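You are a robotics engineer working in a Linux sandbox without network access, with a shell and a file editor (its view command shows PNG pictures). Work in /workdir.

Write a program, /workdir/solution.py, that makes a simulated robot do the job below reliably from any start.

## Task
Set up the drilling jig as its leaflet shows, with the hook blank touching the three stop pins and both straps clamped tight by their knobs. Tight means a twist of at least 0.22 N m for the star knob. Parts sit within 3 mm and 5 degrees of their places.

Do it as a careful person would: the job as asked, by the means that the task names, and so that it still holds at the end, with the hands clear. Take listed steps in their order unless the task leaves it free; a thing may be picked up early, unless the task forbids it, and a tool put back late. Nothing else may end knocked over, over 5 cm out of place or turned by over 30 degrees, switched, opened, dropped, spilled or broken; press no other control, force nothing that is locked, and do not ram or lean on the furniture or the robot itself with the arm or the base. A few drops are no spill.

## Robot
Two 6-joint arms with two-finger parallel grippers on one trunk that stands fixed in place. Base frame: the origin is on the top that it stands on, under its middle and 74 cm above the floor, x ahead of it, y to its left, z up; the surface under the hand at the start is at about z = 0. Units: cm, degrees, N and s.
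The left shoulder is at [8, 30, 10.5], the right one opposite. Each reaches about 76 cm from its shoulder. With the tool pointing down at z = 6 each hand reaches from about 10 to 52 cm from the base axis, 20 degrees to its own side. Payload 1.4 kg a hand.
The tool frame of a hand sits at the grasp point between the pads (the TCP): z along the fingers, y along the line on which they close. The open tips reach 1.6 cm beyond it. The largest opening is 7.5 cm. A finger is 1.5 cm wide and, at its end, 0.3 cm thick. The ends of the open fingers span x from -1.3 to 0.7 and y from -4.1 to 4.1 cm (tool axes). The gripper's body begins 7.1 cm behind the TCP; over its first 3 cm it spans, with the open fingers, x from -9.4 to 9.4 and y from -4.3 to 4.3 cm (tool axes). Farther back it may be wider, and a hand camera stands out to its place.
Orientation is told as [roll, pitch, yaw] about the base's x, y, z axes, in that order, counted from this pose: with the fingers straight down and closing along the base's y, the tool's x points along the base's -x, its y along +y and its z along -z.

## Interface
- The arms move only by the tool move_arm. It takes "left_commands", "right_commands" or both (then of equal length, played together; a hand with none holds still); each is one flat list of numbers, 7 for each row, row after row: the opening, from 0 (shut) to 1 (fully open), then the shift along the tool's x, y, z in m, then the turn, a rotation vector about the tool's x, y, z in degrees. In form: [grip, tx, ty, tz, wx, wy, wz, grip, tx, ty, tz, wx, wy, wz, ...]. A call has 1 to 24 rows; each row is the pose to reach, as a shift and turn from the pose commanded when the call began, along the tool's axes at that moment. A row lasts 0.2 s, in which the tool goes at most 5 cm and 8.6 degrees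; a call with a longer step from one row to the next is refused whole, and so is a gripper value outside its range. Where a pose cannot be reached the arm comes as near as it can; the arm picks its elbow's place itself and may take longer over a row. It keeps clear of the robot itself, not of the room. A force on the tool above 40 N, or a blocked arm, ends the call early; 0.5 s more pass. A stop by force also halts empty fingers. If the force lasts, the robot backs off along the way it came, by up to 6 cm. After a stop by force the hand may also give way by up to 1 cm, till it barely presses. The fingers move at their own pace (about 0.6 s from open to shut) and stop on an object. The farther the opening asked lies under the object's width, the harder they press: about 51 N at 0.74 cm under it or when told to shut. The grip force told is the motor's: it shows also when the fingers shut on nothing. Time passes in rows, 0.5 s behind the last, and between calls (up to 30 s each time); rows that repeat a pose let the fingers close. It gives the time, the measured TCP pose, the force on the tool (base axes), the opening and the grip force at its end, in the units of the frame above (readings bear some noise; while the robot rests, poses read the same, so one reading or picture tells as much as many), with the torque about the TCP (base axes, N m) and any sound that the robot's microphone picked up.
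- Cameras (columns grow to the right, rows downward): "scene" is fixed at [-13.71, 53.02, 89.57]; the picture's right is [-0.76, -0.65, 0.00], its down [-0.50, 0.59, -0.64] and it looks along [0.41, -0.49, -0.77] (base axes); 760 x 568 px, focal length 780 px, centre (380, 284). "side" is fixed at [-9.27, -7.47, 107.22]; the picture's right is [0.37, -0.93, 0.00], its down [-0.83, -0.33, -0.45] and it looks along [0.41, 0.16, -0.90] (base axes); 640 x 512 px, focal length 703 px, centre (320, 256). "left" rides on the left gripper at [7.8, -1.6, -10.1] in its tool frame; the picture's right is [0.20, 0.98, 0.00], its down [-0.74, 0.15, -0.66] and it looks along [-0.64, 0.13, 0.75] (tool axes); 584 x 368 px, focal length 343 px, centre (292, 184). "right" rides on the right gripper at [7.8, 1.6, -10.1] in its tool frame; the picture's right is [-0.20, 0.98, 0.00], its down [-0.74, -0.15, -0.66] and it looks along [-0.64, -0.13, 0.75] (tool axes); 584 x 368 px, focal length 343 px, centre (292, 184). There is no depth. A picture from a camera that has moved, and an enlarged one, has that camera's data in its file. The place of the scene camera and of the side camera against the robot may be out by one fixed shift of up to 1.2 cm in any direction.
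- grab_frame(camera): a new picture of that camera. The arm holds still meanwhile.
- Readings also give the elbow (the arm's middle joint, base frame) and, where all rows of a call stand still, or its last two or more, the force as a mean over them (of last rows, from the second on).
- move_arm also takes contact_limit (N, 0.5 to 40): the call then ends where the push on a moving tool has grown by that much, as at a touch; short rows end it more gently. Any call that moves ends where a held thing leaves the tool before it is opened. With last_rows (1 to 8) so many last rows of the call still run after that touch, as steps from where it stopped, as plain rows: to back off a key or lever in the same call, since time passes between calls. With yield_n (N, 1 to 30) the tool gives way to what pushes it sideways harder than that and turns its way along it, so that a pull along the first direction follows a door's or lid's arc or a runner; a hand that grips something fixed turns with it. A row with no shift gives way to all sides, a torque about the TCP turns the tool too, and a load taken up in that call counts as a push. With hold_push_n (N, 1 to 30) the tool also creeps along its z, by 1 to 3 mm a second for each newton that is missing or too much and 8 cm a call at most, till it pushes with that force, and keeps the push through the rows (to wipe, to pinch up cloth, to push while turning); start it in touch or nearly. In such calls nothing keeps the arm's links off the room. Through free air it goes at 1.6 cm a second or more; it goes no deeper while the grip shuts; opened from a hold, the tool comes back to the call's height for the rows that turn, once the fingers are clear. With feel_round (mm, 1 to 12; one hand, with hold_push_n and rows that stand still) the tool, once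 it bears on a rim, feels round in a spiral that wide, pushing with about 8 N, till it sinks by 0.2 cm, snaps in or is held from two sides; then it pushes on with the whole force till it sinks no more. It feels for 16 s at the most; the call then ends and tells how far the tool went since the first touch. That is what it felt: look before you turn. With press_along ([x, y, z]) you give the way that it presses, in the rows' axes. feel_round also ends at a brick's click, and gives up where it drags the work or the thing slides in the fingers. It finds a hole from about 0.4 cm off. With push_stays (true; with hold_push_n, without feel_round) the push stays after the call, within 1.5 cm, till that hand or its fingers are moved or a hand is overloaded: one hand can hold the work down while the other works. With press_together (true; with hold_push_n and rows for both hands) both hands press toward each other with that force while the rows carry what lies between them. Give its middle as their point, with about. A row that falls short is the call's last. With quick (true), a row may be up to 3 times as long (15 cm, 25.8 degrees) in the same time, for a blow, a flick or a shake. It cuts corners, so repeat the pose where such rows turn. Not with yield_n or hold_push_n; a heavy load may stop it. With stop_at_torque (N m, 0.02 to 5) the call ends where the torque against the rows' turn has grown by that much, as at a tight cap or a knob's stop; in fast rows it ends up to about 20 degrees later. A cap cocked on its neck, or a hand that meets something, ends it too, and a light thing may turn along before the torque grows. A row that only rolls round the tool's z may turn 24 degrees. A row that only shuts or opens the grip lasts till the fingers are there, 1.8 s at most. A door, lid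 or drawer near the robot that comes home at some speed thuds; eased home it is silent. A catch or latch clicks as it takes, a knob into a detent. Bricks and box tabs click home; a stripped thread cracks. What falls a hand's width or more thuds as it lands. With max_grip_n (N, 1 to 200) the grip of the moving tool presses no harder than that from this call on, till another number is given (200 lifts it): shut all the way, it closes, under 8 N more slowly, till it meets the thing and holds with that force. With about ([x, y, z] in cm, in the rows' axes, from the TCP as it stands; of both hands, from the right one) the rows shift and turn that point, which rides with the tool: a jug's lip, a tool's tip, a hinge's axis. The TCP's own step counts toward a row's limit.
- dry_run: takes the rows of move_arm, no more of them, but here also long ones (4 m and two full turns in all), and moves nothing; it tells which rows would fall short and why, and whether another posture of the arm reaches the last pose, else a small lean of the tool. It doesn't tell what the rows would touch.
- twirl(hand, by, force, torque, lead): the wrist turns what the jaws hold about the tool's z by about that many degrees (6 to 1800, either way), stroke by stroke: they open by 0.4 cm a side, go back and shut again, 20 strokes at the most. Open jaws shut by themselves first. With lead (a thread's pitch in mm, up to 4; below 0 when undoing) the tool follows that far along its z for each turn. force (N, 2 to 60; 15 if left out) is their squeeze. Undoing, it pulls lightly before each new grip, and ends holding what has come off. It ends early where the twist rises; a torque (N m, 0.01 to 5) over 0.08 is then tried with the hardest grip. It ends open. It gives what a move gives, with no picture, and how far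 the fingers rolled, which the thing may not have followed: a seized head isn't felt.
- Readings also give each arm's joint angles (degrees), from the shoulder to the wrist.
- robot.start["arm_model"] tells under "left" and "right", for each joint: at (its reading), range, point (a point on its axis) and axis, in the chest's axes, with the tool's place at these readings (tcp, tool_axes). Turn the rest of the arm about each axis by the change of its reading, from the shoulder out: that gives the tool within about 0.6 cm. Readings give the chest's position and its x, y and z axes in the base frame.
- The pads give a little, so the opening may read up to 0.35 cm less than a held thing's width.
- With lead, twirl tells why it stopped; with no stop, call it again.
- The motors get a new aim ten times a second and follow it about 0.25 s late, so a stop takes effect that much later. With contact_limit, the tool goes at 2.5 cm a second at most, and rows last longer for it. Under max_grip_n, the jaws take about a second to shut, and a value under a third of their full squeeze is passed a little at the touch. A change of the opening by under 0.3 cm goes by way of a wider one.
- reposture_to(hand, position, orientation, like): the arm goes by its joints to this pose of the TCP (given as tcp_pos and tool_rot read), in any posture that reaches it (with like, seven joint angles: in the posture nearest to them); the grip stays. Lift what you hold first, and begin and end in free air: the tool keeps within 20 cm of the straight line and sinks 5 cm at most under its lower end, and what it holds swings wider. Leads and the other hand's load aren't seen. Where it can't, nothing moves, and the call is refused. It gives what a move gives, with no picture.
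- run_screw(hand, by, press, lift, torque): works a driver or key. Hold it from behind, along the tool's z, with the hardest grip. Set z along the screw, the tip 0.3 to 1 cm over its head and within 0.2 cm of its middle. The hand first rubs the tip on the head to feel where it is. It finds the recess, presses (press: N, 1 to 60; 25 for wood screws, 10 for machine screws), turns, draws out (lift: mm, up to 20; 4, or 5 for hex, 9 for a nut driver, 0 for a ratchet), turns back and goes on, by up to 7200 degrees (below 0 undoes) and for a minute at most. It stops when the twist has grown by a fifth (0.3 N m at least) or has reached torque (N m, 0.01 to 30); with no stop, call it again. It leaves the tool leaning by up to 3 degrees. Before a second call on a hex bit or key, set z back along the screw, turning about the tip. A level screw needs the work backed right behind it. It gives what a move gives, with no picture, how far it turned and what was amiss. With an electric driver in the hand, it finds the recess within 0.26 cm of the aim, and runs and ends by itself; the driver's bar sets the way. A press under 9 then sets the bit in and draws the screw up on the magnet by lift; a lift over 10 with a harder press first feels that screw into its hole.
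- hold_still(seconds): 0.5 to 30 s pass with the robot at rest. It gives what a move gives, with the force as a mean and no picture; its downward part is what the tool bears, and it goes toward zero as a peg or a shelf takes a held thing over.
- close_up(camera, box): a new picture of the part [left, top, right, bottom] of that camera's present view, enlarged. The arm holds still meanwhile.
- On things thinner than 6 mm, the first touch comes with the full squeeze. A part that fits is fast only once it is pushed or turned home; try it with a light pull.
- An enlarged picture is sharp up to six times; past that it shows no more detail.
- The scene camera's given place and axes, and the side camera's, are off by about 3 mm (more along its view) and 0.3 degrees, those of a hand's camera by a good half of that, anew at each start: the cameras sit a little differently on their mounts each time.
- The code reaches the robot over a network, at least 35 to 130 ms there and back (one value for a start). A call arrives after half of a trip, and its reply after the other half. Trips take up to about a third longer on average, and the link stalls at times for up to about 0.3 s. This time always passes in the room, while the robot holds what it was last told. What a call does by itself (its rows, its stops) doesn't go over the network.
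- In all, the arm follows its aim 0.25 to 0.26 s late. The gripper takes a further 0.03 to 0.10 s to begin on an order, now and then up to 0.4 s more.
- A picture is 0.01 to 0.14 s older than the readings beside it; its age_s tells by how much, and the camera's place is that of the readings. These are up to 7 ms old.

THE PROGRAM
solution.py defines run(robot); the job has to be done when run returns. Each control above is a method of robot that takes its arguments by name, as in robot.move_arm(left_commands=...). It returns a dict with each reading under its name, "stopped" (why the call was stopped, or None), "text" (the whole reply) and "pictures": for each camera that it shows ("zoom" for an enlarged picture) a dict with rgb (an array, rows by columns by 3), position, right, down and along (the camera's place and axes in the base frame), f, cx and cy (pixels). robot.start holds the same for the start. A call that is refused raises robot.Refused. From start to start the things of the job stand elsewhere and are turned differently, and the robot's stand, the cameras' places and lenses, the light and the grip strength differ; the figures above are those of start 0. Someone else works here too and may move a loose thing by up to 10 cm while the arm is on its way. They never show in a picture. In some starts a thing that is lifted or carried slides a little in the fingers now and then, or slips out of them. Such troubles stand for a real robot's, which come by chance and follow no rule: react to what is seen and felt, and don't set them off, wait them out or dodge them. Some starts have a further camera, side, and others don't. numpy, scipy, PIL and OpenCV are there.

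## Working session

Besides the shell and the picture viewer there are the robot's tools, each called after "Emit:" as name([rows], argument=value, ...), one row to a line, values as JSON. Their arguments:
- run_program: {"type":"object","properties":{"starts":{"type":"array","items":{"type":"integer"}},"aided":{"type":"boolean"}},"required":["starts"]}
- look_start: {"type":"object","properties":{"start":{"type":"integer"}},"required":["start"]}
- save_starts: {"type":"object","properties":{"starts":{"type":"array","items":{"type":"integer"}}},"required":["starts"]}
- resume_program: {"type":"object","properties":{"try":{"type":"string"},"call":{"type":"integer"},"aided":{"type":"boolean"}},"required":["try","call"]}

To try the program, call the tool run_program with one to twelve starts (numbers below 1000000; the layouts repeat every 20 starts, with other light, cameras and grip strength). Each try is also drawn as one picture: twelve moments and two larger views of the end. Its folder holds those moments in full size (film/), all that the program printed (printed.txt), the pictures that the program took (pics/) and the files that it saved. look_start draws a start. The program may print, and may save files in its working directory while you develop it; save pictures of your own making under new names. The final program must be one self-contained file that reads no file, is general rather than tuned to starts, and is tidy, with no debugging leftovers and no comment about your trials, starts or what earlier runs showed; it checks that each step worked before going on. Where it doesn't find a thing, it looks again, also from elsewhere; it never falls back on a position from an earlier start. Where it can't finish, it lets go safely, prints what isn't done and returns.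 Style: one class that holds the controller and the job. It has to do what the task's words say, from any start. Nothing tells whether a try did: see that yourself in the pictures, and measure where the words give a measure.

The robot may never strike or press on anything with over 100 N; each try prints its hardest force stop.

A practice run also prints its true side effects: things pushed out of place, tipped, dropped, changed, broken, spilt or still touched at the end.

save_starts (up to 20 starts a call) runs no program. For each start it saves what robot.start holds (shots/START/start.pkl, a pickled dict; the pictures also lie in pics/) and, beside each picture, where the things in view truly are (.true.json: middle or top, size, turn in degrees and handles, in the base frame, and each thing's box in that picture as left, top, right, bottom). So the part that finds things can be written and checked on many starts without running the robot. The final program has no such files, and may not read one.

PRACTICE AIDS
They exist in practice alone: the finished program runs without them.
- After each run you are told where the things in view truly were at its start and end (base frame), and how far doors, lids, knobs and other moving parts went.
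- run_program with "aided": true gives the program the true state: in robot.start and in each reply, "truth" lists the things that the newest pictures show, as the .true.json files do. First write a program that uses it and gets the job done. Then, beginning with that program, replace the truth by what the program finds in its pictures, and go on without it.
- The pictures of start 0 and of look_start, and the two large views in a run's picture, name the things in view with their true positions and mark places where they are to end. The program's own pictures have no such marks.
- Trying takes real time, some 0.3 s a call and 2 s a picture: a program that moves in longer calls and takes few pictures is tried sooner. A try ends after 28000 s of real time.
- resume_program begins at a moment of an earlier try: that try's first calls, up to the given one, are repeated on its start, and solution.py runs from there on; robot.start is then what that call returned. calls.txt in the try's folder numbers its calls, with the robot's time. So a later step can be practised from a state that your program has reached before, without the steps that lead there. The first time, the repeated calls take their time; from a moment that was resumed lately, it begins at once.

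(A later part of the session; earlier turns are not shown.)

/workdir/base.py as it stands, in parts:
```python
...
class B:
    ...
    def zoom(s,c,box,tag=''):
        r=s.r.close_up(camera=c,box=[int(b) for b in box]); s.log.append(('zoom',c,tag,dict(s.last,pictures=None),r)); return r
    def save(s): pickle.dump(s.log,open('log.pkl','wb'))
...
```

```bash
cd /workdir; ls; wc -l src/*.py; cat mk.sh; cat mkslit.py; cat tmp/slit.py
```

```text
__pycache__
base.py
bundle.py
dev.py
devlog.py
devtruth.py
dropper.py
exp1.py
exp2.py
exp3.py
exp4.py
exp5.py
kin0.py
lay.py
mk.sh
mkslit.py
mock.py
mont.py
old
ov.py
ovz.py
pics
runs
shots
solution.py
src
start0
sub.py
t1.py
t10.py
t11.py
t12.py
t13.py
t14.py
t15.py
t16.py
t17.py
t18.py
t19.py
t2.py
t20.py
t21.py
t22.py
t23.py
t24.py
t25.py
t26.py
t3.py
t4.py
t5.py
t6.py
t7.py
t8.py
t9.py
tmp
   289 src/a_geom.py
   266 src/b_see.py
   139 src/c_arm.py
   439 src/d_job.py
   105 src/e_plan.py
   258 src/e_scene.py
   198 src/f_handle.py
   262 src/g_steps.py
  1956 total
#!/bin/bash
cat src/*.py "$@" > solution.py; python3 -m py_compile solution.py
import sys,pickle,numpy as np,os
run=sys.argv[1]; L=pickle.load(open(f'runs/{run}/log.pkl','rb')); e=L[-1]
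open('tmp/slit.py','w').write('THINGS=%r\n'%[(k,f.round(4).tolist()) for k,f,_,_ in e['things']]+'''
def run(robot):
    class R0:
        def __init__(s,r): s.r=r; s.start=dict(r.start); s.start.setdefault('pictures',{}); s.Refused=r.Refused
        def __getattr__(s,n): return getattr(s.r,n)
    j=Dev(R0(robot)); j.SUM=[]; j.route=''
    try:
        j.lay_out(np.array(THINGS[0][1])); j.things=j.things[:2]+[j.new_part(k,np.array(f)) for k,f in THINGS[2:]]; j.choose_rests()
        arm=j.arms[0]; j.arms[1].parked=True; j.arms[1].rest=j.arms[1].posture
        j.travel(arm,j.on_plate(-8,10.6,14)@tool_pose(0),7.5); j.calibrate_camera(arm); j.look(arm); j.look(arm)
        blank=[t for t in j.things if t.kind=='blank'][0]; pin=max((t for t in j.things if t.kind=='pin'),key=lambda t:t.frame[1,3])
        for y in (10.62,10.62):
            T=j.on_plate(-8,y,9)@tool_pose(0); j.shift(arm,T); j.settle(arm,T,.05,.3)
            v=j.look(arm,[(blank,spread((0.1,0.3,0.01),(0.05,0.05,.5))),(pin,spread(0.03,(1.5,1.5,0.1)))])
            _print('cam',carry(inverse(j.plate.frame),v.frame[:3,3]).round(2),'blank y %.3f'%carry(inverse(j.plate.frame),blank.frame[:3,3])[1],'pin y',carry(inverse(j.plate.frame)@pin.frame,[Z*1.2,Z*3.1])[:,1].round(3))
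        c=project(v,j.on_plate(-4.99,9.2,4.2)[None,:3,3])[0]; j.robot.close_up(camera='left',box=[int(x) for x in (*(c-(49,31)),*(c+(49,31)))])
    except Exception: _print(traceback.format_exc())
''')
os.system('./mk.sh devlog.py tmp/slit.py'); print(open(f'runs/{run}/calls.txt').read().strip().split('\n')[-1][:80])
THINGS=[('board', [[1.0, -0.0051, 0.0, 35.2801], [0.0051, 1.0, -0.0, 3.6929], [-0.0, 0.0, 1.0, 0.0011], [0.0, 0.0, 0.0, 1.0]]), ('plate', [[1.0, -0.0039, 0.0, 35.268], [0.0039, 1.0, 0.0, 3.6601], [0.0, 0.0, 1.0, 0.0], [0.0, 0.0, 0.0, 1.0]]), ('pin', [[0.7101, 0.7041, -0.0015, 26.9831], [-0.7041, 0.7101, -0.0011, 7.6251], [0.0003, 0.0018, 1.0, 1.5485], [0.0, 0.0, 0.0, 1.0]]), ('pin', [[0.8704, 0.4923, -0.0038, 30.221], [-0.4923, 0.8704, -0.0033, 13.1923], [0.0017, 0.0048, 1.0, 1.5801], [0.0, 0.0, 0.0, 1.0]]), ('pin', [[0.5032, 0.8642, -0.0029, 27.0414], [-0.864, 0.5031, -0.0193, -0.3523], [-0.0152, 0.0122, 0.9998, 1.5676], [0.0, 0.0, 0.0, 1.0]]), ('strap', [[0.9998, -0.0029, 0.0215, 35.4625], [0.0026, 0.9999, 0.0155, -3.0888], [-0.0216, -0.0155, 0.9996, 5.4621], [0.0, 0.0, 0.0, 1.0]]), ('strap', [[1.0, 0.0037, 0.0045, 35.2824], [-0.0038, 0.9999, 0.0135, 10.3829], [-0.0044, -0.0135, 0.9999, 5.3442], [0.0, 0.0, 0.0, 1.0]]), ('knob', [[0.8086, -0.5863, 0.0486, 35.4301], [0.5876, 0.8089, -0.0182, 10.6674], [-0.0286, 0.0433, 0.9987, 5.9518], [0.0, 0.0, 0.0, 1.0]]), ('knob', [[-0.345, -0.9381, 0.03, 35.5134], [0.9385, -0.3452, -0.0003, -3.23], [0.0107, 0.028, 0.9995, 6.385], [0.0, 0.0, 0.0, 1.0]]), ('blank', [[-1.0, 0.0078, -0.0, 30.2453], [-0.0078, -1.0, 0.0001, 3.6143], [-0.0, 0.0001, 1.0, 2.7807], [0.0, 0.0, 0.0, 1.0]]), ('large bush', [[0.7082, 0.7059, 0.0147, 29.9512], [-0.706, 0.7082, 0.0003, 1.3572], [-0.0102, -0.0106, 0.9999, 4.6343], [0.0, 0.0, 0.0, 1.0]]),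 ('small bush', [[0.9654, -0.2605, -0.0069, 29.9184], [0.2606, 0.9655, 0.0008, 5.8375], [0.0064, -0.0026, 1.0, 4.6991], [0.0, 0.0, 0.0, 1.0]]), ('block', [[1.0, -0.0084, 0.0049, 41.0429], [0.0084, 1.0, 0.005, -3.1154], [-0.005, -0.0049, 1.0, 2.7515], [0.0, 0.0, 0.0, 1.0]]), ('block', [[0.9999, -0.0075, 0.0072, 41.025], [0.0075, 1.0, 0.0005, 10.543], [-0.0072, -0.0004, 1.0, 2.7574], [0.0, 0.0, 0.0, 1.0]]), ('template', [[1.0, -0.0054, -0.0021, 28.7523], [0.0054, 1.0, 0.003, 3.5837], [0.0021, -0.003, 1.0, 4.6123], [0.0, 0.0, 0.0, 1.0]])]

def run(robot):
    class R0:
        def __init__(s,r): s.r=r; s.start=dict(r.start); s.start.setdefault('pictures',{}); s.Refused=r.Refused
        def __getattr__(s,n): return getattr(s.r,n)
    j=Dev(R0(robot)); j.SUM=[]; j.route=''
    try:
        j.lay_out(np.array(THINGS[0][1])); j.things=j.things[:2]+[j.new_part(k,np.array(f)) for k,f in THINGS[2:]]; j.choose_rests()
        arm=j.arms[0]; j.arms[1].parked=True; j.arms[1].rest=j.arms[1].posture
        j.travel(arm,j.on_plate(-8,10.6,14)@tool_pose(0),7.5); j.calibrate_camera(arm); j.look(arm); j.look(arm)
        blank=[t for t in j.things if t.kind=='blank'][0]; pin=max((t for t in j.things if t.kind=='pin'),key=lambda t:t.frame[1,3])
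        for y in (10.62,10.62):
            T=j.on_plate(-8,y,9)@tool_pose(0); j.shift(arm,T); j.settle(arm,T,.05,.3)
            v=j.look(arm,[(blank,spread((0.1,0.3,0.01),(0.05,0.05,.5))),(pin,spread(0.03,(1.5,1.5,0.1)))])
            _print('cam',carry(inverse(j.plate.frame),v.frame[:3,3]).round(2),'blank y %.3f'%carry(inverse(j.plate.frame),blank.frame[:3,3])[1],'pin y',carry(inverse(j.plate.frame)@pin.frame,[Z*1.2,Z*3.1])[:,1].round(3))
        c=project(v,j.on_plate(-4.99,9.2,4.2)[None,:3,3])[0]; j.robot.close_up(camera='left',box=[int(x) for x in (*(c-(49,31)),*(c+(49,31)))])
    except Exception: _print(traceback.format_exc())
```

```bash
cd /workdir; cat src/g_steps.py
```

```text
    # ------------------------------------------------------------ the blank

    def slide_home(self, arm):
        """Sets the held blank down clear of the pins, slides it against all three and lets go while it bears on them."""
        toward, end = self.plate.frame[:3, :3] @ (-1, 1, 0), arm.leg.end
        self.set_on(arm, nudged(end, np.r_[self.plate.frame[:3, :3] @ (0.45, -0.6, 0), 0, 0, 0]))
        self.shift(arm, nudged(end, np.r_[0.4 * toward, 0, 0, 0]) @ inverse(arm.held.hold), pace=0.15, free=False)
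        self.let_go(arm, relax=False)

    def blank_gaps(self, blank, pins):
        """Looks along the blank and the pins. Returns its gaps to the two front pins and to the side pin."""
        arm = min(self.arms, key=lambda arm: 25 * arm.parked + np.linalg.norm(blank.frame[:3, 3] - ARM_FOOT[arm.hand]))
        side = np.sign(carry(inverse(self.plate.frame), ARM_FOOT[arm.hand])[1])
        sight = self.on_plate(-7.0, 7.5 * side, 9.6) @ tool_pose(-90 * side)
        self.approach(arm, sight, FULL_OPENING)
        self.relevel(blank, PLATE_TOP)
        self.look(arm, [(blank, spread((0.25, 0.3, 0.01), (0.05, 0.05, 1.5)))]
                  + [(pin, spread(0.03, (1.5, 1.5, 0.1))) for pin in pins])
        if blank.support < 0.4:
            raise Trouble("the blank is not to be seen at the pins")
        holes = carry(inverse(self.unspun(blank)), [self.on_plate(x, y)[:3, 3] for x, y in PIN_HOLES])
        return np.r_[-holes[:2, 0] - 2.75, holes[2, 1] - 9.0] - 0.5

    @staticmethod
    def relevel(part, height):
        part.frame = flat_pose(*part.frame[:2, 3], height, yaw_of(part.frame))

    def unspun(self, blank):
        """The blank's frame, counted from the end that lies toward the side pin."""
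        return blank.frame @ flat_pose(0, 0, 0, 180 * (blank.frame[:3, 1] @ self.plate.frame[:3, 1] < 0))

    def push(self, blank, point, way, bias):
        """Pushes the blank with shut fingers at a point of its side, along way, till the pins hold it up."""
        face = pose(point, turn(Z * np.degrees(np.arctan2(-way[0], way[1]))))
        end = self.on_plate(BLANK_X, 0) @ face
        reached = max(0, -carry(inverse(end), (self.unspun(blank) @ face)[:3, 3])[1])
        start, obstacles, options = end @ pose(-Y * (reached + 1.05)), self.obstacles(), []
        for grasp, arm in product(LIES["push"][0].grasps, self.arms):
            if not options or grasp.cost < min(option.cost for option in options):
                stance = self.stance(arm, alike(start, LIES["push"][0]), grasp, GRIPS["push"].rise, obstacles)
                if stance:
                    options.append(Record(cost=grasp.cost + stance.cost + 2 * arm.parked, arm=arm,
                                          tool=inverse(start) @ stance.frame @ stance.tool))
        if not options:
            raise Trouble("no hand can push the blank")
        best = min(options, key=lambda option: option.cost)
        arm = best.arm
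        self.approach(arm, lifted(start @ best.tool, 2.6), 0)
        self.look(arm)
        self.shift(arm, lifted(start @ best.tool, 2.0), start @ best.tool, pace=0.7)
        self.settle(arm, start @ best.tool, 0.4, 0.2)
        self.shift(arm, end @ pose((bias, 0.1, 0)) @ best.tool, pace=0.25, free=False)
        self.shift(arm, start @ best.tool, lifted(start @ best.tool, 3.2), pace=0.8)

    def seat(self, blank, pins, pushes):
        """Makes sure that the blank touches the three pins, and pushes it there where it doesn't."""
        for count in range(pushes + 1):
            gaps = self.blank_gaps(blank, pins)
            if count == pushes or (gaps < np.array([0.02, 0.02, 0.04]) + 0.015 * count).all():
                break
            if gaps[2] >= 0.04:
                self.attempt(self.push, blank, (0, -9, 0), Y, 0)
            self.attempt(self.push, blank, (2.75, 0, 0), -X, 0.3)
        if gaps.max() > 0.15:
            raise Trouble("the blank does not touch all three pins")

    # ------------------------------------------------------------ the knobs

    def stroke(self, arm, seat, first, last, sink, pace, **options):
        """Takes the hand round a stud from one spin to another, sinking on the way."""
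        spins = np.linspace(first, last, int(abs(first - last) / 10) + 2)[1:]
        knots = [self.posture_near(arm, lifted(self.stroke_tool(seat, spin), -sink)) for spin in spins]
        return self.follow(arm, [knots], pace=pace, quick=True, **options)

    def turn_knob(self, arm, knob, seat, first, last, sink, pace, **options):
        """Shuts the fingers on the knob and turns it by one stroke. Returns why that was stopped, or None."""
        yaw = yaw_of(self.tool(arm))
        stopped = self.stroke(arm, seat, first, last, sink, pace, opening=0, wait=1, free=False, **options)
        knob.frame = pose(knob.frame[:3, 3], turn(Z * (yaw_of(self.tool(arm)) - yaw)) @ knob.frame[:3, :3])
        if abs(arm.width - 3.65) > 0.45:
            raise Trouble("the knob is not between the fingers")
        return stopped

    def spin_of(self, arm, seat, stance):
        middle = (stance.spin + stance.last) / 2
        return middle + wrapped(yaw_of(inverse(self.stroke_tool(seat, middle)) @ self.tool(arm)) * -1)

    def tighten(self, arm, knob, seat, stance):
        """Turns the knob on in small steps with the hardest grip. Returns whether it took the whole twist."""
        first = stance.spin
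        for last in np.arange(first - 6, max(stance.last, first - 90), -6):
            self.turn_knob(arm, knob, seat, first, last, 0.1, 1.5, max_grip_n=200)
            first = last
            if arm.torque[2] > KNOB_TWIST:
                return True
        return False

    def screw(self, knob, seat):
        """Turns the knob down its stud and tightens it. Returns whether it clamps the strap."""
        obstacles, riding = self.obstacles(knob), spread((0.05, 0.05, 0.25), (1, 1, 8))
        stances = [(arm, stance) for arm in self.arms for stance in [self.stroke_stance(arm, seat, obstacles)] if stance]
        if not stances:
            raise Trouble("no hand can turn the knob")
        arm, stance = min(stances, key=lambda pair: pair[1].cost + 3 * pair[0].parked)
        begin, down, idle = self.stroke_tool(seat, stance.spin), knob.frame[2, 3] < KNOB_SEAT + 0.15, 0
        self.approach(arm, lifted(begin, 3.3), STROKE_OPENING)
        self.inspect(arm, knob, riding)
        self.shift(arm, lifted(begin, 2.5), begin, pace=1.0)
        for count in range(24):
            height = knob.frame[2, 3]
            if count == 6 and height > seat[2, 3] - 0.15:
                break
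            idle += height < KNOB_SEAT + 0.06
            down = down or idle > 2
            tight = down and self.tighten(arm, knob, seat, stance)
            stopped = not down and self.turn_knob(arm, knob, seat, stance.spin, stance.last, 0.1, 6.3,
                                                  stop_at_torque=0.3, max_grip_n=25)
            self.relax(arm)
            if tight:
                break
            self.stroke(arm, seat, self.spin_of(arm, seat, stance), stance.spin, 0, 11, opening=STROKE_OPENING, wait=1)
            if stopped or count % 3 == 2:
                self.inspect(arm, knob, riding)
            down = bool(stopped) and knob.frame[2, 3] < KNOB_SEAT + 0.3
        self.shift(arm, lifted(self.tool(arm), 3.3), opening=STROKE_OPENING, wait=2, pace=1.0)
        self.inspect(arm, knob, riding)
        return tight and knob.frame[2, 3] < KNOB_SEAT + 0.3

    def start_thread(self, arm):
        """Turns the knob, which the hand has set on its stud, into the first of the thread."""
        leg, knob = arm.leg, arm.held
        seat, knob.frame = leg.end @ flat_pose(0, 0, 0, -leg.put.spin), self.held_frame(arm)
        self.turn_knob(arm, knob, seat, leg.put.spin, leg.put.last, 0.3, 5.0, stop_at_torque=0.3, max_grip_n=25)

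    def clamp(self, x, y):
        seat = self.on_plate(x, y, STUD_TOP - GRIPS["knob"].depth)
        for _ in range(3):
            knob = self.install("knob", seat)
            if self.attempt(self.screw, knob, seat):
                return knob, seat
            knob.placed = False
        raise Trouble("a knob does not come tight")

    # ------------------------------------------------------------ the leaflet's steps

    def attempt(self, action, *arguments):
        """Runs an action. After a trouble it says so, backs the hands off and returns None."""
        try:
            return action(*arguments)
        except Trouble as trouble:
            print(f"Trouble: {trouble}.")
            for arm in self.arms:
                if not arm.parked and self.tool(arm)[2, 3] < 12:
                    self.attempt_quietly(self.back_off, arm)

    @staticmethod
    def attempt_quietly(action, *arguments):
        try:
            action(*arguments)
        except Trouble as trouble:
            print(f"Trouble: {trouble}.")

    def back_off(self, arm):
        self.relax(arm)
        opening = arm.opening if arm.held or arm.width < 0.3 or arm.opening else arm.width + 1.5
        self.shift(arm, lifted(self.tool(arm), 3.5), opening=opening, wait=2, pace=0.8)
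        if arm.held:
            self.watch(arm, fresh=True)

    @staticmethod
    def sits(part, goal):
        """Whether the part lies as the goal asks; a knob may be anywhere down its thread."""
        step = step_between(goal, part.frame)
        yaw = wrapped(yaw_of(part.frame) - yaw_of(goal), GRIPS[part.kind].period) * (GRIPS[part.kind].period > 90)
        across, height = {"blank": (1.2, 0.25), "knob": (0.3, 1.2)}.get(part.kind, (0.27, 0.25))
        return (np.linalg.norm(step[:2]) < across and -height < step[2] < 0.25
                and tilt_of(part.frame) < 4.5 and abs(yaw) < 4 * (1 + (part.kind == "blank")))

    def fit_in(self, kind, goal):
        """Puts a part of this kind at the goal, and looks how it sits there."""
        arm = self.bring(kind, goal)
        part, end = arm.held, arm.leg.end
        if kind == "blank":
            self.slide_home(arm)
            self.relevel(part, PLATE_TOP)
            return self.inspect(arm, part, spread((0.2, 0.05, 0.02), (0.1, 0.1, 2)))
        self.enter(arm, end)
        if kind == "knob":
            self.start_thread(arm)
        self.let_go(arm)
        part.frame = flat_pose(*end[:2, 3], (end[2, 3] + part.frame[2, 3]) / 2, yaw_of(part.frame))
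        self.inspect(arm, part, spread((0.08, 0.08, 0.15), 1.5))

    def install(self, kind, goal):
        """Sees to it that a part of this kind sits at the goal. Returns that part."""
        for count in range(12):
            self.search([(kind, goal)])
            holder = next((arm for arm in self.arms if arm.held), None)
            for part in self.spare(kind):
                if not holder and self.sits(part, goal):
                    part.placed = True
                    return part
            if holder and count % 2 == 0:
                self.attempt(self.set_aside, holder)
            elif count < 11:
                self.attempt(self.fit_in, kind, goal)
        raise Trouble(f"the {kind} will not go to its place")

    def steps(self):
        """Does the leaflet's steps one by one, and yields after each."""
        pins = [self.install("pin", self.on_plate(x, y, HOLE_BOTTOM)) for x, y in PIN_HOLES]
        yield
        blank = self.install("blank", self.on_plate(BLANK_X, 0))
        self.seat(blank, pins, 4)
        yield
        lean = np.mean([pin.frame[:3, 2] * 4.4 * (1, 1, 0) for pin in pins[:2]], axis=0)
        template = self.install("template", pose(np.clip(lean, -0.12, 0.12)) @ self.on_plate(TEMPLATE_X, 0, BLANK_TOP))
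        self.seat(blank, pins, 2)
        yield
        for kind, (x, y, _) in BUSH_HOLES.items():
            self.install(kind, flat_pose(*carry(template.frame, (x, y, 0))[:2], BLANK_TOP))
        yield
        for _, y in STUDS:
            self.install("block", self.on_plate(BLOCK_X, y))
        yield
        for x, y in STUDS:
            self.install("strap", self.on_plate(x, y, BLOCK_TOP))
        self.seat(blank, pins, 2)
        yield
        clamps = [self.clamp(x, y) for x, y in STUDS]
        if not any(self.attempt(self.screw, *clamps[0]) for _ in range(2)):
            raise Trouble("the first knob has not stayed tight")
        self.seat(blank, pins, 0)
        yield

    def withdraw(self):
        """Puts down what a hand still holds, and takes both hands clear."""
        for arm in self.arms:
            for action in (self.set_aside, self.set_down_here):
                if arm.held:
                    self.attempt(action, arm)
            if self.things:
                self.attempt(self.park, arm)

    def work(self):
        left = list(STEPS)
        try:
            self.survey()
            for _ in self.steps():
                left.pop(0)
        except (Trouble, self.robot.Refused) as trouble:
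            print(f"Cannot go on: {trouble}.")
        try:
            self.withdraw()
        except self.robot.Refused as trouble:
            print(f"The hands could not be taken clear: {trouble}.")
        print("Not done: " + "; ".join(left) + "." if left else "The jig is set up.")


def run(robot):
    JigJob(robot).work()
```

Emit:
resume_program(try="017_start20", call=511)

```text
start 20: the program ran to its end; ended at 1077 s after 11 calls; force stops 0; side effects: none; picture: runs/018_start20/film.png
truly, at the start (base frame, cm): stop pin middle [26.0, 22.5, 3.5], turned -90.0 degrees; stop pin middle [26.0, 28.0, 3.5], turned -90.0 degrees; stop pin middle [26.0, 33.5, 3.5], turned -90.0 degrees; hook blank middle [34.5, 30.5, 2.2], turned -87.0 degrees; drilling template middle [44.5, 30.5, 2.5], turned -90.0 degrees; small drill bush middle [43.7, -13.4, 2.2], turned -9.0 degrees; large drill bush middle [17.8, 5.2, 1.0], turned -83.0 degrees; heel block middle [46.7, -20.4, 2.5], turned -56.0 degrees; clamp strap middle [31.8, -19.5, 2.7], turned 0.0 degrees; heel block middle [49.7, -30.7, 2.5], turned -140.0 degrees; clamp strap middle [38.6, -19.5, 2.7], turned 0.0 degrees; star knob middle [28.5, -31.5, 3.3], turned -90.0 degrees; star knob middle [37.5, -31.5, 3.3], turned -90.0 degrees; jig plate middle [34.7, 4.0, 4.4], turned -90.0 degrees; drilling jig project board middle [47.0, 4.0, 1.4], turned -90.0 degrees; drilling jig leaflet middle [63.2, 4.0, 14.5], turned -90.0 degrees
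truly, at the end (base frame, cm): stop pin middle [26.5, 8.0, 3.9], turned -121.0 degrees; stop pin middle [29.8, 13.5, 3.9], turned -120.0 degrees; stop pin middle [26.5, 0.0, 3.9], turned -166.0 degrees; hook blank middle [29.8, 4.0, 3.7], turned -90.0 degrees; drilling template middle [28.2, 4.0, 5.0], turned -90.0 degrees; small drill bush middle [29.4, 6.2, 5.7], turned -25.0 degrees; large drill bush middle [29.4, 1.7, 5.7], turned -68.0 degrees; heel block middle [40.5, -2.8, 4.1], turned -90.0 degrees; clamp strap middle [35.0, -2.7, 5.8], turned -90.0 degrees; heel block middle [40.5, 10.8, 4.1], turned 90.0 degrees; clamp strap middle [34.8, 10.7, 5.8], turned -90.0 degrees; star knob middle [34.9, 10.8, 7.6], turned 64.0 degrees; star knob middle [34.9, -2.8, 7.6], turned 19.0 degrees; jig plate middle [34.7, 4.0, 4.4], turned -90.0 degrees; drilling jig project board middle [47.0, 4.0, 1.4], turned -90.0 degrees; drilling jig leaflet middle [63.2, 4.0, 14.5], turned -90.0 degrees
cam [-15.8    9.11  18.96] blank y -0.005 pin y [9.525 9.524]
cam [-15.7    9.16  18.94] blank y -0.005 pin y [9.522 9.522]
```

```bash
cd /workdir; ls runs/018_start20/pics | tail
```

```text
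573_left.json
573_left.png
574_left.json
574_left.png
577_left.json
577_left.png
579_left.json
579_left.png
580_zoom.json
580_zoom.png
```

View /workdir/runs/018_start20/pics/580_zoom.png

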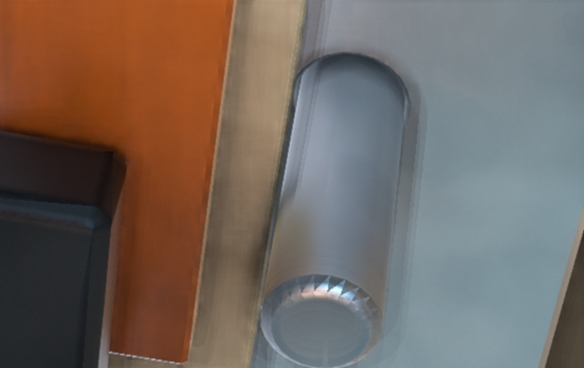

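View /workdir/runs/018_start20/pics/579_left.png

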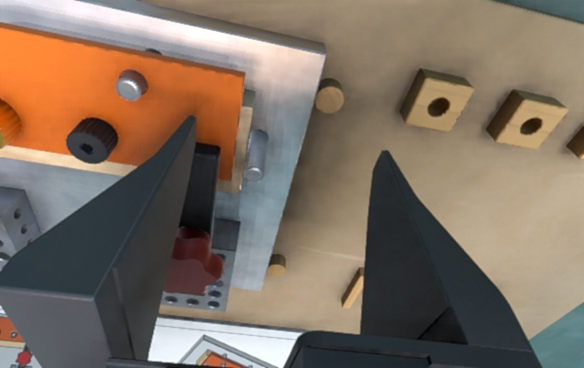

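```bash
cd /workdir; python3 mkslit.py 017_start28
```

```text
493 1067.0 s move_arm
```

Emit:
resume_program(try="017_start28", call=493)

```text
start 28: the program ran to its end; ended at 1085 s after 11 calls; force stops 0; side effects: none; picture: runs/019_start28/film.png
truly, at the start (base frame, cm): stop pin middle [26.0, 22.5, 3.5], turned -90.0 degrees; stop pin middle [26.0, 28.0, 3.5], turned -90.0 degrees; stop pin middle [26.0, 33.5, 3.5], turned -90.0 degrees; hook blank middle [33.0, 36.3, 2.2], turned 91.0 degrees; drilling template middle [44.5, 30.5, 2.5], turned -90.0 degrees; small drill bush middle [21.4, -35.7, 2.2], turned 134.0 degrees; large drill bush middle [17.5, -5.9, 1.0], turned -121.0 degrees; heel block middle [48.2, -19.7, 2.5], turned -82.0 degrees; clamp strap middle [31.8, -19.5, 2.7], turned 0.0 degrees; heel block middle [46.1, -28.4, 2.5], turned -5.0 degrees; clamp strap middle [38.6, -19.5, 2.7], turned 0.0 degrees; star knob middle [28.5, -31.5, 3.3], turned -90.0 degrees; star knob middle [37.5, -31.5, 3.3], turned -90.0 degrees; jig plate middle [34.7, 4.0, 4.4], turned -90.0 degrees; drilling jig project board middle [47.0, 4.0, 1.4], turned -90.0 degrees; drilling jig leaflet middle [63.2, 4.0, 14.5], turned -90.0 degrees
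truly, at the end (base frame, cm): stop pin middle [26.5, 8.0, 3.9], turned -104.0 degrees; stop pin middle [29.8, 13.5, 3.9], turned -122.0 degrees; stop pin middle [26.5, 0.0, 3.9], turned -164.0 degrees; hook blank middle [29.8, 4.0, 3.7], turned -90.0 degrees; drilling template middle [28.2, 4.1, 5.0], turned -90.0 degrees; small drill bush middle [29.4, 6.3, 5.7], turned -166.0 degrees; large drill bush middle [29.4, 1.8, 5.7], turned -106.0 degrees; heel block middle [40.5, -2.8, 4.1], turned -90.0 degrees; clamp strap middle [34.9, -2.9, 5.8], turned -90.0 degrees; heel block middle [40.6, 10.7, 4.1], turned 90.0 degrees; clamp strap middle [34.9, 10.7, 5.8], turned -90.0 degrees; star knob middle [34.9, 10.8, 7.6], turned 54.0 degrees; star knob middle [34.9, -2.8, 7.6], turned 6.0 degrees; jig plate middle [34.8, 4.0, 4.4], turned -90.0 degrees; drilling jig project board middle [47.0, 4.0, 1.4], turned -90.0 degrees; drilling jig leaflet middle [63.2, 4.0, 14.5], turned -90.0 degrees
cam [-15.85   8.99  19.35] blank y 0.028 pin y [9.549 9.532]
cam [-15.85   9.    19.3 ] blank y 0.023 pin y [9.543 9.528]
```

```bash
cd /workdir; python3 -c "
from PIL import Image; import glob
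f=sorted(glob.glob('runs/019_start28/pics/*zoom.png'))[-1]; Image.open(f).resize((1168,736),Image.LANCZOS).save('tmp/a.png')"
```

```text
(no output)
```

View /workdir/tmp/a.png

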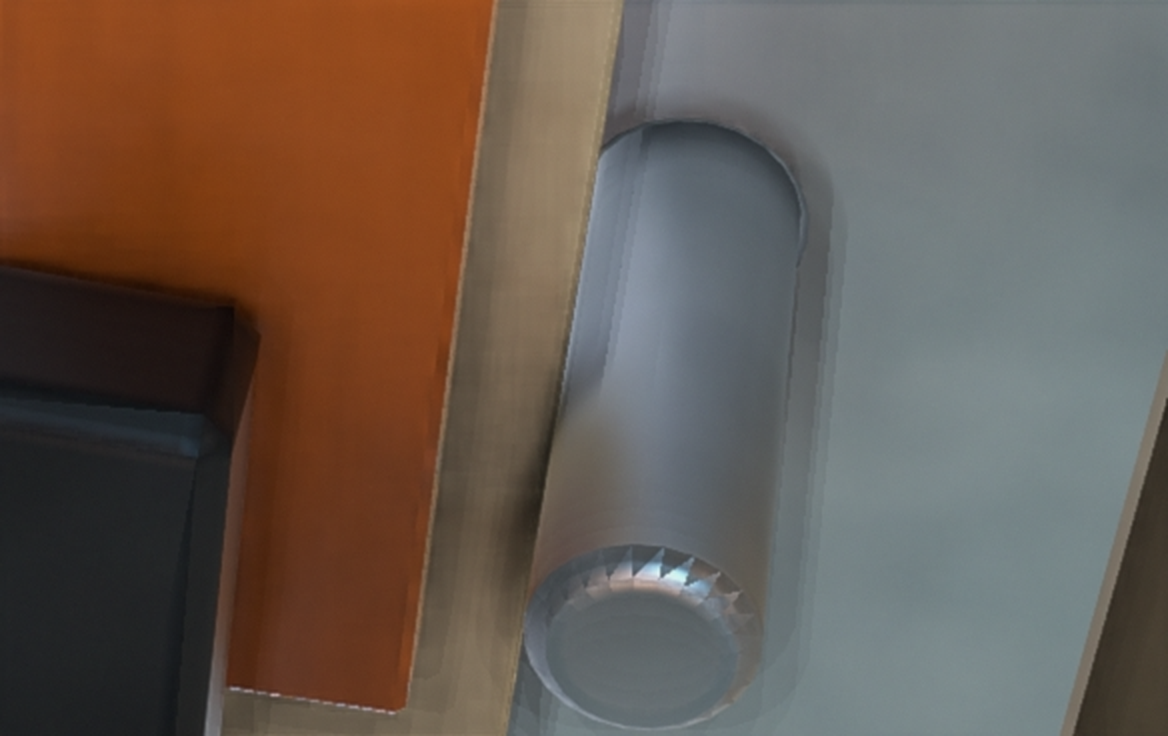

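```bash
cd /workdir; cat devlog.py | head -80; for s in 12 17 20 21 22 23 24 26 27 28 30 31; do echo "== $s"; grep -h -E "gaps|push" runs/017_start$s/trace.txt | cut -c1-110 | head -14; done 2>&1 | head -130
```

```text
import pickle,time,traceback,sys
class Rob:
    def __init__(s,r): s.r=r; s.start=r.start; s.Refused=r.Refused; s.n=0; s.pic=0; s.t=0; s.truth=r.start.get('truth'); s.last=None; s.job=None
    def __getattr__(s,name):
        def call(**kw):
            rep=getattr(s.r,name)(**kw); s.n+=1; s.t=rep.get('t',s.t); s.last=rep
            if rep.get('truth'): s.truth=rep['truth']
            if name in('grab_frame','close_up'): s.pic+=1
            extra=[l for l in rep.get('text','').split('\n') if l and not l.startswith(('left_','right_','chest','t:','head pan','left joints','right joints'))]
            if name=='move_arm' and (rep.get('stopped') or extra): s.job.say('   !',{k:v for k,v in kw.items() if 'commands' not in k},extra,rep['left_grip_width'],rep['right_grip_width'],loud='torque grew' not in str(extra))
            return rep
        return call
def f2(a): return '['+' '.join('%.2f'%x for x in np.ravel(a))+']'
NAMES={'pin':'stop pin','blank':'hook blank','template':'drilling template','small bush':'small drill bush','large bush':'large drill bush','block':'heel block','strap':'clamp strap','knob':'star knob'}
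_print=print
def print(*a,**k): Dev.JOB.say('>>',*a,loud=True)
class Dev(JigJob):
    goal=None; pecks=0; JOB=None
    def __init__(s,robot):
        s.LOG=[]; s.MOVES=[]; s.TEXT=[]; s.BRIEF=[]; Dev.JOB=s; r=Rob(robot); r.job=s; super().__init__(r)
    def say(s,*a,loud=False):
        line=' '.join(str(x) for x in ('%d|%d|%.0fs'%(s.robot.n,s.robot.pic,s.robot.t),*a)); s.TEXT.append(line)
        if loud: s.BRIEF.append(line)
    def snap(s,tag,arm,view,extra=()):
        s.LOG.append(dict(tag=tag,pic=s.robot.pic,n=s.robot.n,hand=arm.hand if arm else None,frame=view.frame,f=view.f,centre=view.centre,tool=getattr(view,'tool',None),width=arm.width if arm else 0,mount=arm.mount if arm else None,
            posture=arm.posture if arm else None,truth=s.robot.truth,things=[(t.kind,t.frame.copy(),any(t is a.held for a in s.arms),getattr(t,'hold',None)) for t in s.things+list(extra)]))
    def send(s,arm,aims,opening=None,**o):
        before=(arm.aim,arm.posture); st=super().send(arm,aims,opening,**o)
        s.MOVES.append(dict(n=s.robot.n,t=s.robot.t,hand=arm.hand,before=before,aims=np.array(aims),posture=arm.posture,force=arm.force,torque=arm.torque,width=arm.width,held=arm.held and (arm.held.kind,arm.held.hold),options=o,stopped=st,traits=arm.traits,tool=s.tool(arm)))
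        if np.linalg.norm(arm.force)>22: s.say('   force',arm.force,loud=True)
        return st
    def learn_lag(s,arm,ways,runs):
        a=arm.aim; super().learn_lag(arm,ways,runs); s.MOVES[-1].update(ways=ways,runs=runs,fix=arm.aim-a)
    def follow(s,arm,legs,*a,**k):
        st=super().follow(arm,legs,*a,**k); s.MOVES[-1].update(target=legs[-1][-1]); return st
    def look(s,arm,loose=(),view=None):
        e=s.tool(arm); fr=[t.frame for t,_ in loose]; t0=time.process_time(); v=super().look(arm,loose,view); r=v.result
        s.say('   look',arm.hand[0],'sure' if v.sure else 'UNSURE','%.2f/%d c%.0f'%(r.total,r.amount.sum(),r.cost),'d',f2(step_between(e,v.tool)),*['%s %.2f/%d %s'%(t.kind,t.support,t.shown,f2(step_between(f,t.frame))) for (t,_),f in zip(loose,fr)],'%.1fs'%(time.process_time()-t0),loud=not v.sure)
        s.snap('look',arm,v); return v
    def watch(s,arm,*a,**k):
        h=arm.held.hold; sl=super().watch(arm,*a,**k); d=step_between(h,arm.held.hold)
        s.say('   held',arm.held.kind,'%.2f'%arm.held.support,'d',f2(d),'w',arm.width,s.true_of(arm.held,s.held_frame(arm)),f2(s.held_frame(arm)[:3,3]),loud=sl or arm.held.support<0.5)
        s.LOG[-1]['things']=[(t.kind,t.frame,any(t is a.held for a in s.arms),getattr(t,'hold',None)) for t in s.things]; return sl
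    def peck(s,arm,frame,press):
        r=super().peck(arm,frame,press); s.pecks+=1
        s.say('     peck aim',f2(step_between(s.goal,frame)[:3]),'at',f2(step_between(s.goal,s.held_frame(arm))),'F',arm.force); return r
    def enter(s,arm,goal): s.goal=goal; return super().enter(arm,goal)
    def lower(s,arm,goal):
        r=super().lower(arm,goal); s.say('     lowered',arm.held.kind,f2(step_between(goal,s.held_frame(arm))),'F',arm.force); return r
    def plan(s,parts,goal):
        t0=time.process_time(); l=super().plan(parts,goal); s.say('  plan',l.part.kind,l.arm.hand,'lean',l.grasp.lean,'final' if l.final else 'VIA '+f2(l.end[:3,3]),'cost %.1f'%l.cost,f2(l.part.frame[:3,3]),'%.1fs'%(time.process_time()-t0)); s.route+=l.arm.hand[0]+str(l.grasp.lean); return l
    def approach(s,arm,goal,opening=None):
        r=super().approach(arm,goal,opening)
        if r: s.say('   raised',r)
        return r
    def install(s,kind,goal):
        s.say('==',kind); s.pecks=0; s.route=''; p=super().install(kind,goal); d=step_between(goal,p.frame)
        s.say('RESULT',kind,s.route,'pecks',s.pecks,f2(d[:3]),'tilt %.1f'%tilt_of(p.frame),'%.2f'%p.support,s.true_of(p)); s.SUM.append('%s:%s/%d'%(kind[:3],s.route,s.pecks)); return p
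    def sits(s,part,goal):
        r=super().sits(part,goal)
        if not r and np.linalg.norm(goal[:2,3]-part.frame[:2,3])<2: s.say('  does not sit',part.kind,f2(step_between(goal,part.frame)),s.true_of(part),loud=True)
        return r
    def blank_gaps(s,blank,pins):
        g=super().blank_gaps(blank,pins); s.say('  gaps',f2(g),'%.2f'%blank.support,'lean',*[f2(p.frame[:2,2]*4.4) for p in pins],s.true_of(blank)); s.SUM.append('gap'+f2(g))
        if s.ZOOM:
            arm=[a for a in s.arms if not a.parked][0]; v=Record(f=s.LOG[-1]['f'],centre=s.LOG[-1]['centre'],frame=s.LOG[-1]['frame'])
            for p in pins[:s.ZOOM]:
                c=np.clip(project(v,carry(p.frame,Z*3.1)[None])[0],(60,40),(524,328)); s.robot.close_up(camera=arm.hand,box=[int(x) for x in (*(c-(60,38)),*(c+(60,38)))])
        return g
    ZOOM=0
    def push(s,*a): s.say('  push',a[1]); s.SUM.append('push'); return super().push(*a)
    def turn_knob(s,arm,knob,seat,first,last,*a,**k):
        r=super().turn_knob(arm,knob,seat,first,last,*a,**k); s.say('    turn %.0f %.0f'%(first,last),bool(r),'w',arm.width,'F',arm.force,'T',arm.torque,'lag %.1f'%(arm.aim-arm.posture)[5],'z %.2f'%knob.frame[2,3]); return r
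    def screw(s,knob,seat):
        r=super().screw(knob,seat); s.say('SCREW',r,f2(knob.frame[:3,3]),s.true_of(knob)); s.SUM.append('screw:%s'%r); return r
    def confirm(s,view,part,widths):
        r=super().confirm(view,part,widths)
        if len(widths)>3: s.say('     confirm',part.kind,'%.2f (was %.2f)'%(r,part.support),f2(part.frame[:3,3]),'tilt %.0f'%tilt_of(part.frame),s.true_of(part)); s.snap('confirm',None,view,[part])
        return r
    def find(s,view,kind,*a):
== 12
91|42|199s   gaps [0.07 0.07 -0.02] 0.81 lean [0.02 0.04] [-0.02 -0.02] [-0.00 0.01] true[24.84 3.34] y-90 t0 
91|42|199s   push (2.75, 0, 0)
98|44|211s   gaps [-0.03 -0.04 0.02] 0.83 lean [-0.04 0.03] [-0.04 -0.03] [-0.01 -0.01] true[24.74 3.34] y-90 
118|50|239s   gaps [-0.02 -0.02 -0.02] 0.84 lean [-0.01 0.07] [-0.02 0.01] [-0.02 0.03] true[24.84 3.34] y-90 
260|93|502s   gaps [-0.03 -0.04 0.03] 0.81 lean [-0.01 0.02] [-0.01 -0.00] [-0.03 0.04] true[24.84 3.34] y-90 
466|121|986s   gaps [-0.04 -0.04 0.03] 0.80 lean [-0.01 -0.03] [-0.01 0.01] [-0.04 0.03] true[24.84 3.34] y-90
== 17
80|34|134s   gaps [-0.03 -0.03 0.06] 0.83 lean [-0.01 0.09] [-0.01 0.01] [0.01 -0.00] true[29.93 13.87] y90 t0
80|34|134s   push (0, -9, 0)
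85|35|147s   push (2.75, 0, 0)
92|37|161s   gaps [-0.05 -0.04 0.01] 0.82 lean [-0.03 0.10] [-0.04 -0.01] [-0.01 0.01] true[29.93 13.87] y90 t
111|43|188s   gaps [-0.06 -0.04 -0.02] 0.83 lean [-0.04 0.14] [-0.04 0.01] [0.01 0.02] true[29.93 13.87] y90 t
242|80|405s   gaps [-0.06 -0.04 -0.02] 0.79 lean [-0.01 0.18] [-0.09 0.04] [0.02 0.02] true[29.93 13.87] y90 t
430|113|872s   gaps [-0.05 -0.03 -0.01] 0.79 lean [-0.01 0.16] [-0.07 -0.02] [0.04 0.01] true[29.93 13.87] y90
== 20
84|36|147s   gaps [-0.03 -0.02 0.02] 0.83 lean [-0.03 0.04] [-0.03 -0.01] [0.00 0.01] true[30.22 3.66] y-90 t0
117|47|198s   gaps [0.00 -0.00 0.00] 0.86 lean [-0.01 0.06] [-0.00 0.04] [0.03 0.06] true[30.32 3.66] y-90 t0 
270|86|494s   gaps [0.00 -0.03 0.08] 0.86 lean [-0.02 -0.00] [-0.01 0.03] [0.00 0.01] true[30.32 3.66] y-90 t0
270|86|494s   push (0, -9, 0)
275|87|508s   push (2.75, 0, 0)
282|89|523s   gaps [-0.01 -0.03 0.08] 0.83 lean [-0.03 -0.06] [-0.01 -0.01] [-0.01 -0.01] true[30.32 3.66] y-9
282|89|523s   push (0, -9, 0)
287|90|537s   push (2.75, 0, 0)
294|92|553s   gaps [-0.01 -0.04 0.08] 0.85 lean [-0.02 -0.08] [-0.01 -0.01] [-0.01 -0.03] true[30.32 3.66] y-9
509|121|1052s   gaps [-0.01 -0.04 0.08] 0.84 lean [-0.01 -0.08] [-0.01 -0.00] [-0.02 -0.01] true[30.32 3.66] y
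== 21
94|44|152s   gaps [-0.03 -0.01 -0.01] 0.82 lean [-0.02 0.01] [-0.01 -0.00] [-0.03 -0.02] true[30.42 14.86] y90
114|50|183s   gaps [-0.00 0.00 -0.05] 0.83 lean [0.04 0.10] [0.06 0.09] [-0.03 0.03] true[30.52 14.86] y90 t0 
259|88|446s   gaps [0.00 -0.01 -0.11] 0.79 lean [0.01 0.12] [0.02 0.13] [-0.02 0.10] true[30.52 14.86] y90 t0 
449|122|921s   gaps [-0.00 -0.01 -0.10] 0.78 lean [0.01 0.14] [-0.01 0.13] [-0.02 0.10] true[30.52 14.86] y90 
== 22
89|39|155s   gaps [0.00 0.02 -0.02] 0.84 lean [0.01 0.09] [-0.01 -0.02] [0.01 -0.04] true[30.56 9.09] y-90 t0 
107|45|182s   gaps [-0.00 0.01 -0.02] 0.86 lean [-0.04 0.16] [-0.06 -0.05] [0.03 -0.02] true[30.56 9.09] y-90 
249|83|434s   gaps [-0.01 -0.01 -0.03] 0.83 lean [-0.01 0.17] [-0.05 -0.03] [0.06 -0.13] true[30.56 9.09] y-90
532|117|1039s   gaps [-0.02 -0.01 -0.03] 0.84 lean [-0.01 0.15] [-0.06 0.01] [0.03 0.01] true[30.56 9.09] y-90
== 23
79|33|131s   gaps [-0.02 -0.01 -0.01] 0.83 lean [-0.02 0.05] [-0.02 -0.04] [0.02 0.02] true[29.52 13.26] y90 t
98|39|158s   gaps [-0.04 -0.01 -0.03] 0.86 lean [-0.02 0.07] [-0.03 -0.10] [0.04 0.05] true[29.52 13.26] y90 t
241|77|420s   gaps [-0.06 -0.03 -0.10] 0.83 lean [-0.12 0.02] [-0.05 -0.05] [0.02 0.07] true[29.52 13.26] y90 
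443|110|908s   gaps [-0.05 -0.04 -0.09] 0.80 lean [-0.10 0.05] [-0.05 -0.02] [0.02 0.07] true[29.52 13.26] y90
== 24
87|38|148s   gaps [-0.00 -0.00 0.05] 0.89 lean [-0.03 0.01] [0.01 0.00] [0.01 -0.04] true[29.75 3.13] y90 t0 z
87|38|148s   push (0, -9, 0)
92|39|161s   push (2.75, 0, 0)
99|41|177s   gaps [-0.02 -0.05 0.01] 0.87 lean [-0.04 0.02] [-0.04 -0.02] [0.00 -0.02] true[29.65 3.13] y90 t0
120|47|206s   gaps [-0.01 -0.04 -0.02] 0.91 lean [-0.03 0.05] [-0.04 0.04] [0.01 0.00] true[29.75 3.13] y90 t0
251|83|441s   gaps [-0.01 -0.05 -0.03] 0.86 lean [-0.07 0.02] [-0.02 0.04] [-0.01 0.01] true[29.75 3.13] y90 t
446|112|906s   gaps [-0.01 -0.05 -0.02] 0.85 lean [0.00 -0.03] [-0.03 0.03] [-0.02 0.03] true[29.75 3.13] y90 
== 26
79|33|138s   gaps [0.01 0.01 -0.01] 0.82 lean [0.02 0.05] [0.01 0.00] [-0.01 0.04] true[24.92 -1.54] y-90 t0 z
97|39|165s   gaps [-0.02 -0.00 -0.04] 0.84 lean [0.01 0.10] [0.00 0.03] [-0.00 0.05] true[24.92 -1.54] y-90 t0
217|74|376s   gaps [-0.01 -0.01 -0.00] 0.79 lean [-0.01 0.07] [-0.00 0.03] [-0.02 0.03] true[24.92 -1.54] y-90
424|102|866s   gaps [-0.02 -0.02 0.00] 0.79 lean [0.02 0.01] [-0.01 0.03] [-0.02 0.01] true[24.92 -1.54] y-90 
== 27
85|36|155s   gaps [0.01 0.04 -0.02] 0.87 lean [0.01 0.05] [0.02 0.02] [0.02 -0.00] true[30.47 4.06] y90 t0 z2.
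85|36|155s   push (2.75, 0, 0)
92|38|167s   gaps [-0.05 -0.04 -0.01] 0.87 lean [-0.02 0.04] [-0.01 0.05] [0.01 -0.01] true[30.37 3.96] y90 t0
112|44|197s   gaps [-0.06 -0.05 -0.01] 0.87 lean [-0.05 0.08] [-0.03 0.07] [0.03 0.03] true[30.37 3.96] y90 t0
250|81|467s   gaps [-0.09 -0.10 0.02] 0.84 lean [-0.05 -0.03] [-0.05 0.01] [-0.04 0.05] true[30.37 3.96] y90 t
482|114|1008s   gaps [-0.09 -0.10 0.03] 0.82 lean [-0.04 -0.03] [-0.06 0.01] [-0.05 0.05] true[30.37 4.06] y90
== 28
86|37|174s   gaps [-0.00 -0.01 -0.01] 0.85 lean [-0.00 0.05] [-0.01 0.02] [-0.03 -0.01] true[29.69 4.67] y-90 
105|43|202s   gaps [-0.02 -0.02 -0.03] 0.87 lean [-0.06 0.05] [-0.06 -0.02] [-0.00 0.03] true[29.69 4.67] y-90
247|80|470s   gaps [-0.04 -0.05 0.05] 0.73 lean [-0.05 -0.05] [-0.08 -0.04] [-0.05 -0.01] true[29.69 4.67] y-9
247|80|470s   push (0, -9, 0)
252|81|484s   push (2.75, 0, 0)
260|83|500s   gaps [-0.05 -0.06 0.05] 0.75 lean [-0.05 -0.11] [-0.10 -0.04] [-0.06 -0.04] true[29.69 4.67] y-9
491|116|1059s   gaps [-0.05 -0.05 0.06] 0.72 lean [-0.01 -0.11] [-0.07 -0.06] [-0.07 -0.04] true[29.69 4.57] y
== 30
90|35|175s   gaps [-0.05 -0.01 0.01] 0.80 lean [-0.04 -0.02] [0.01 0.01] [-0.04 -0.06] true[29.87 -16.17] y-90
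116|41|224s   gaps [-0.04 -0.00 -0.04] 0.83 lean [-0.03 0.02] [-0.01 0.01] [0.00 0.04] true[29.87 -16.17] y-90
229|78|428s   gaps [-0.07 -0.02 0.04] 0.75 lean [-0.00 -0.01] [0.00 0.02] [-0.04 0.05] true[29.87 -16.17] y-90
229|78|428s   push (0, -9, 0)
234|79|442s   push (2.75, 0, 0)
241|81|458s   gaps [-0.06 -0.03 0.05] 0.75 lean [-0.05 -0.03] [-0.02 0.02] [-0.06 0.05] true[29.87 -16.17] y-9
432|105|910s   gaps [-0.08 -0.04 0.05] 0.76 lean [-0.02 -0.05] [-0.00 -0.02] [-0.06 0.00] true[29.87 -16.17] y
== 31
86|37|156s   gaps [0.03 0.05 -0.02] 0.86 lean [0.01 0.07] [0.01 -0.00] [-0.00 -0.02] true[30.26 4.26] y-90 t0 
86|37|156s   push (2.75, 0, 0)
93|39|170s   gaps [-0.03 -0.04 0.01] 0.86 lean [-0.02 0.07] [-0.02 0.00] [-0.00 -0.03] true[30.16 4.16] y-90 t
114|45|201s   gaps [-0.01 -0.03 -0.02] 0.87 lean [-0.00 0.13] [-0.03 0.03] [-0.00 -0.00] true[30.26 4.16] y-90
257|83|481s   gaps [0.00 -0.03 0.01] 0.80 lean [-0.00 0.09] [-0.01 0.04] [-0.01 0.02] true[30.26 4.16] y-90 t0
467|111|981s   gaps [-0.01 -0.02 0.01] 0.77 lean [-0.02 0.06] [-0.00 0.06] [-0.00 0.04] true[30.26 4.16] y-90 
```

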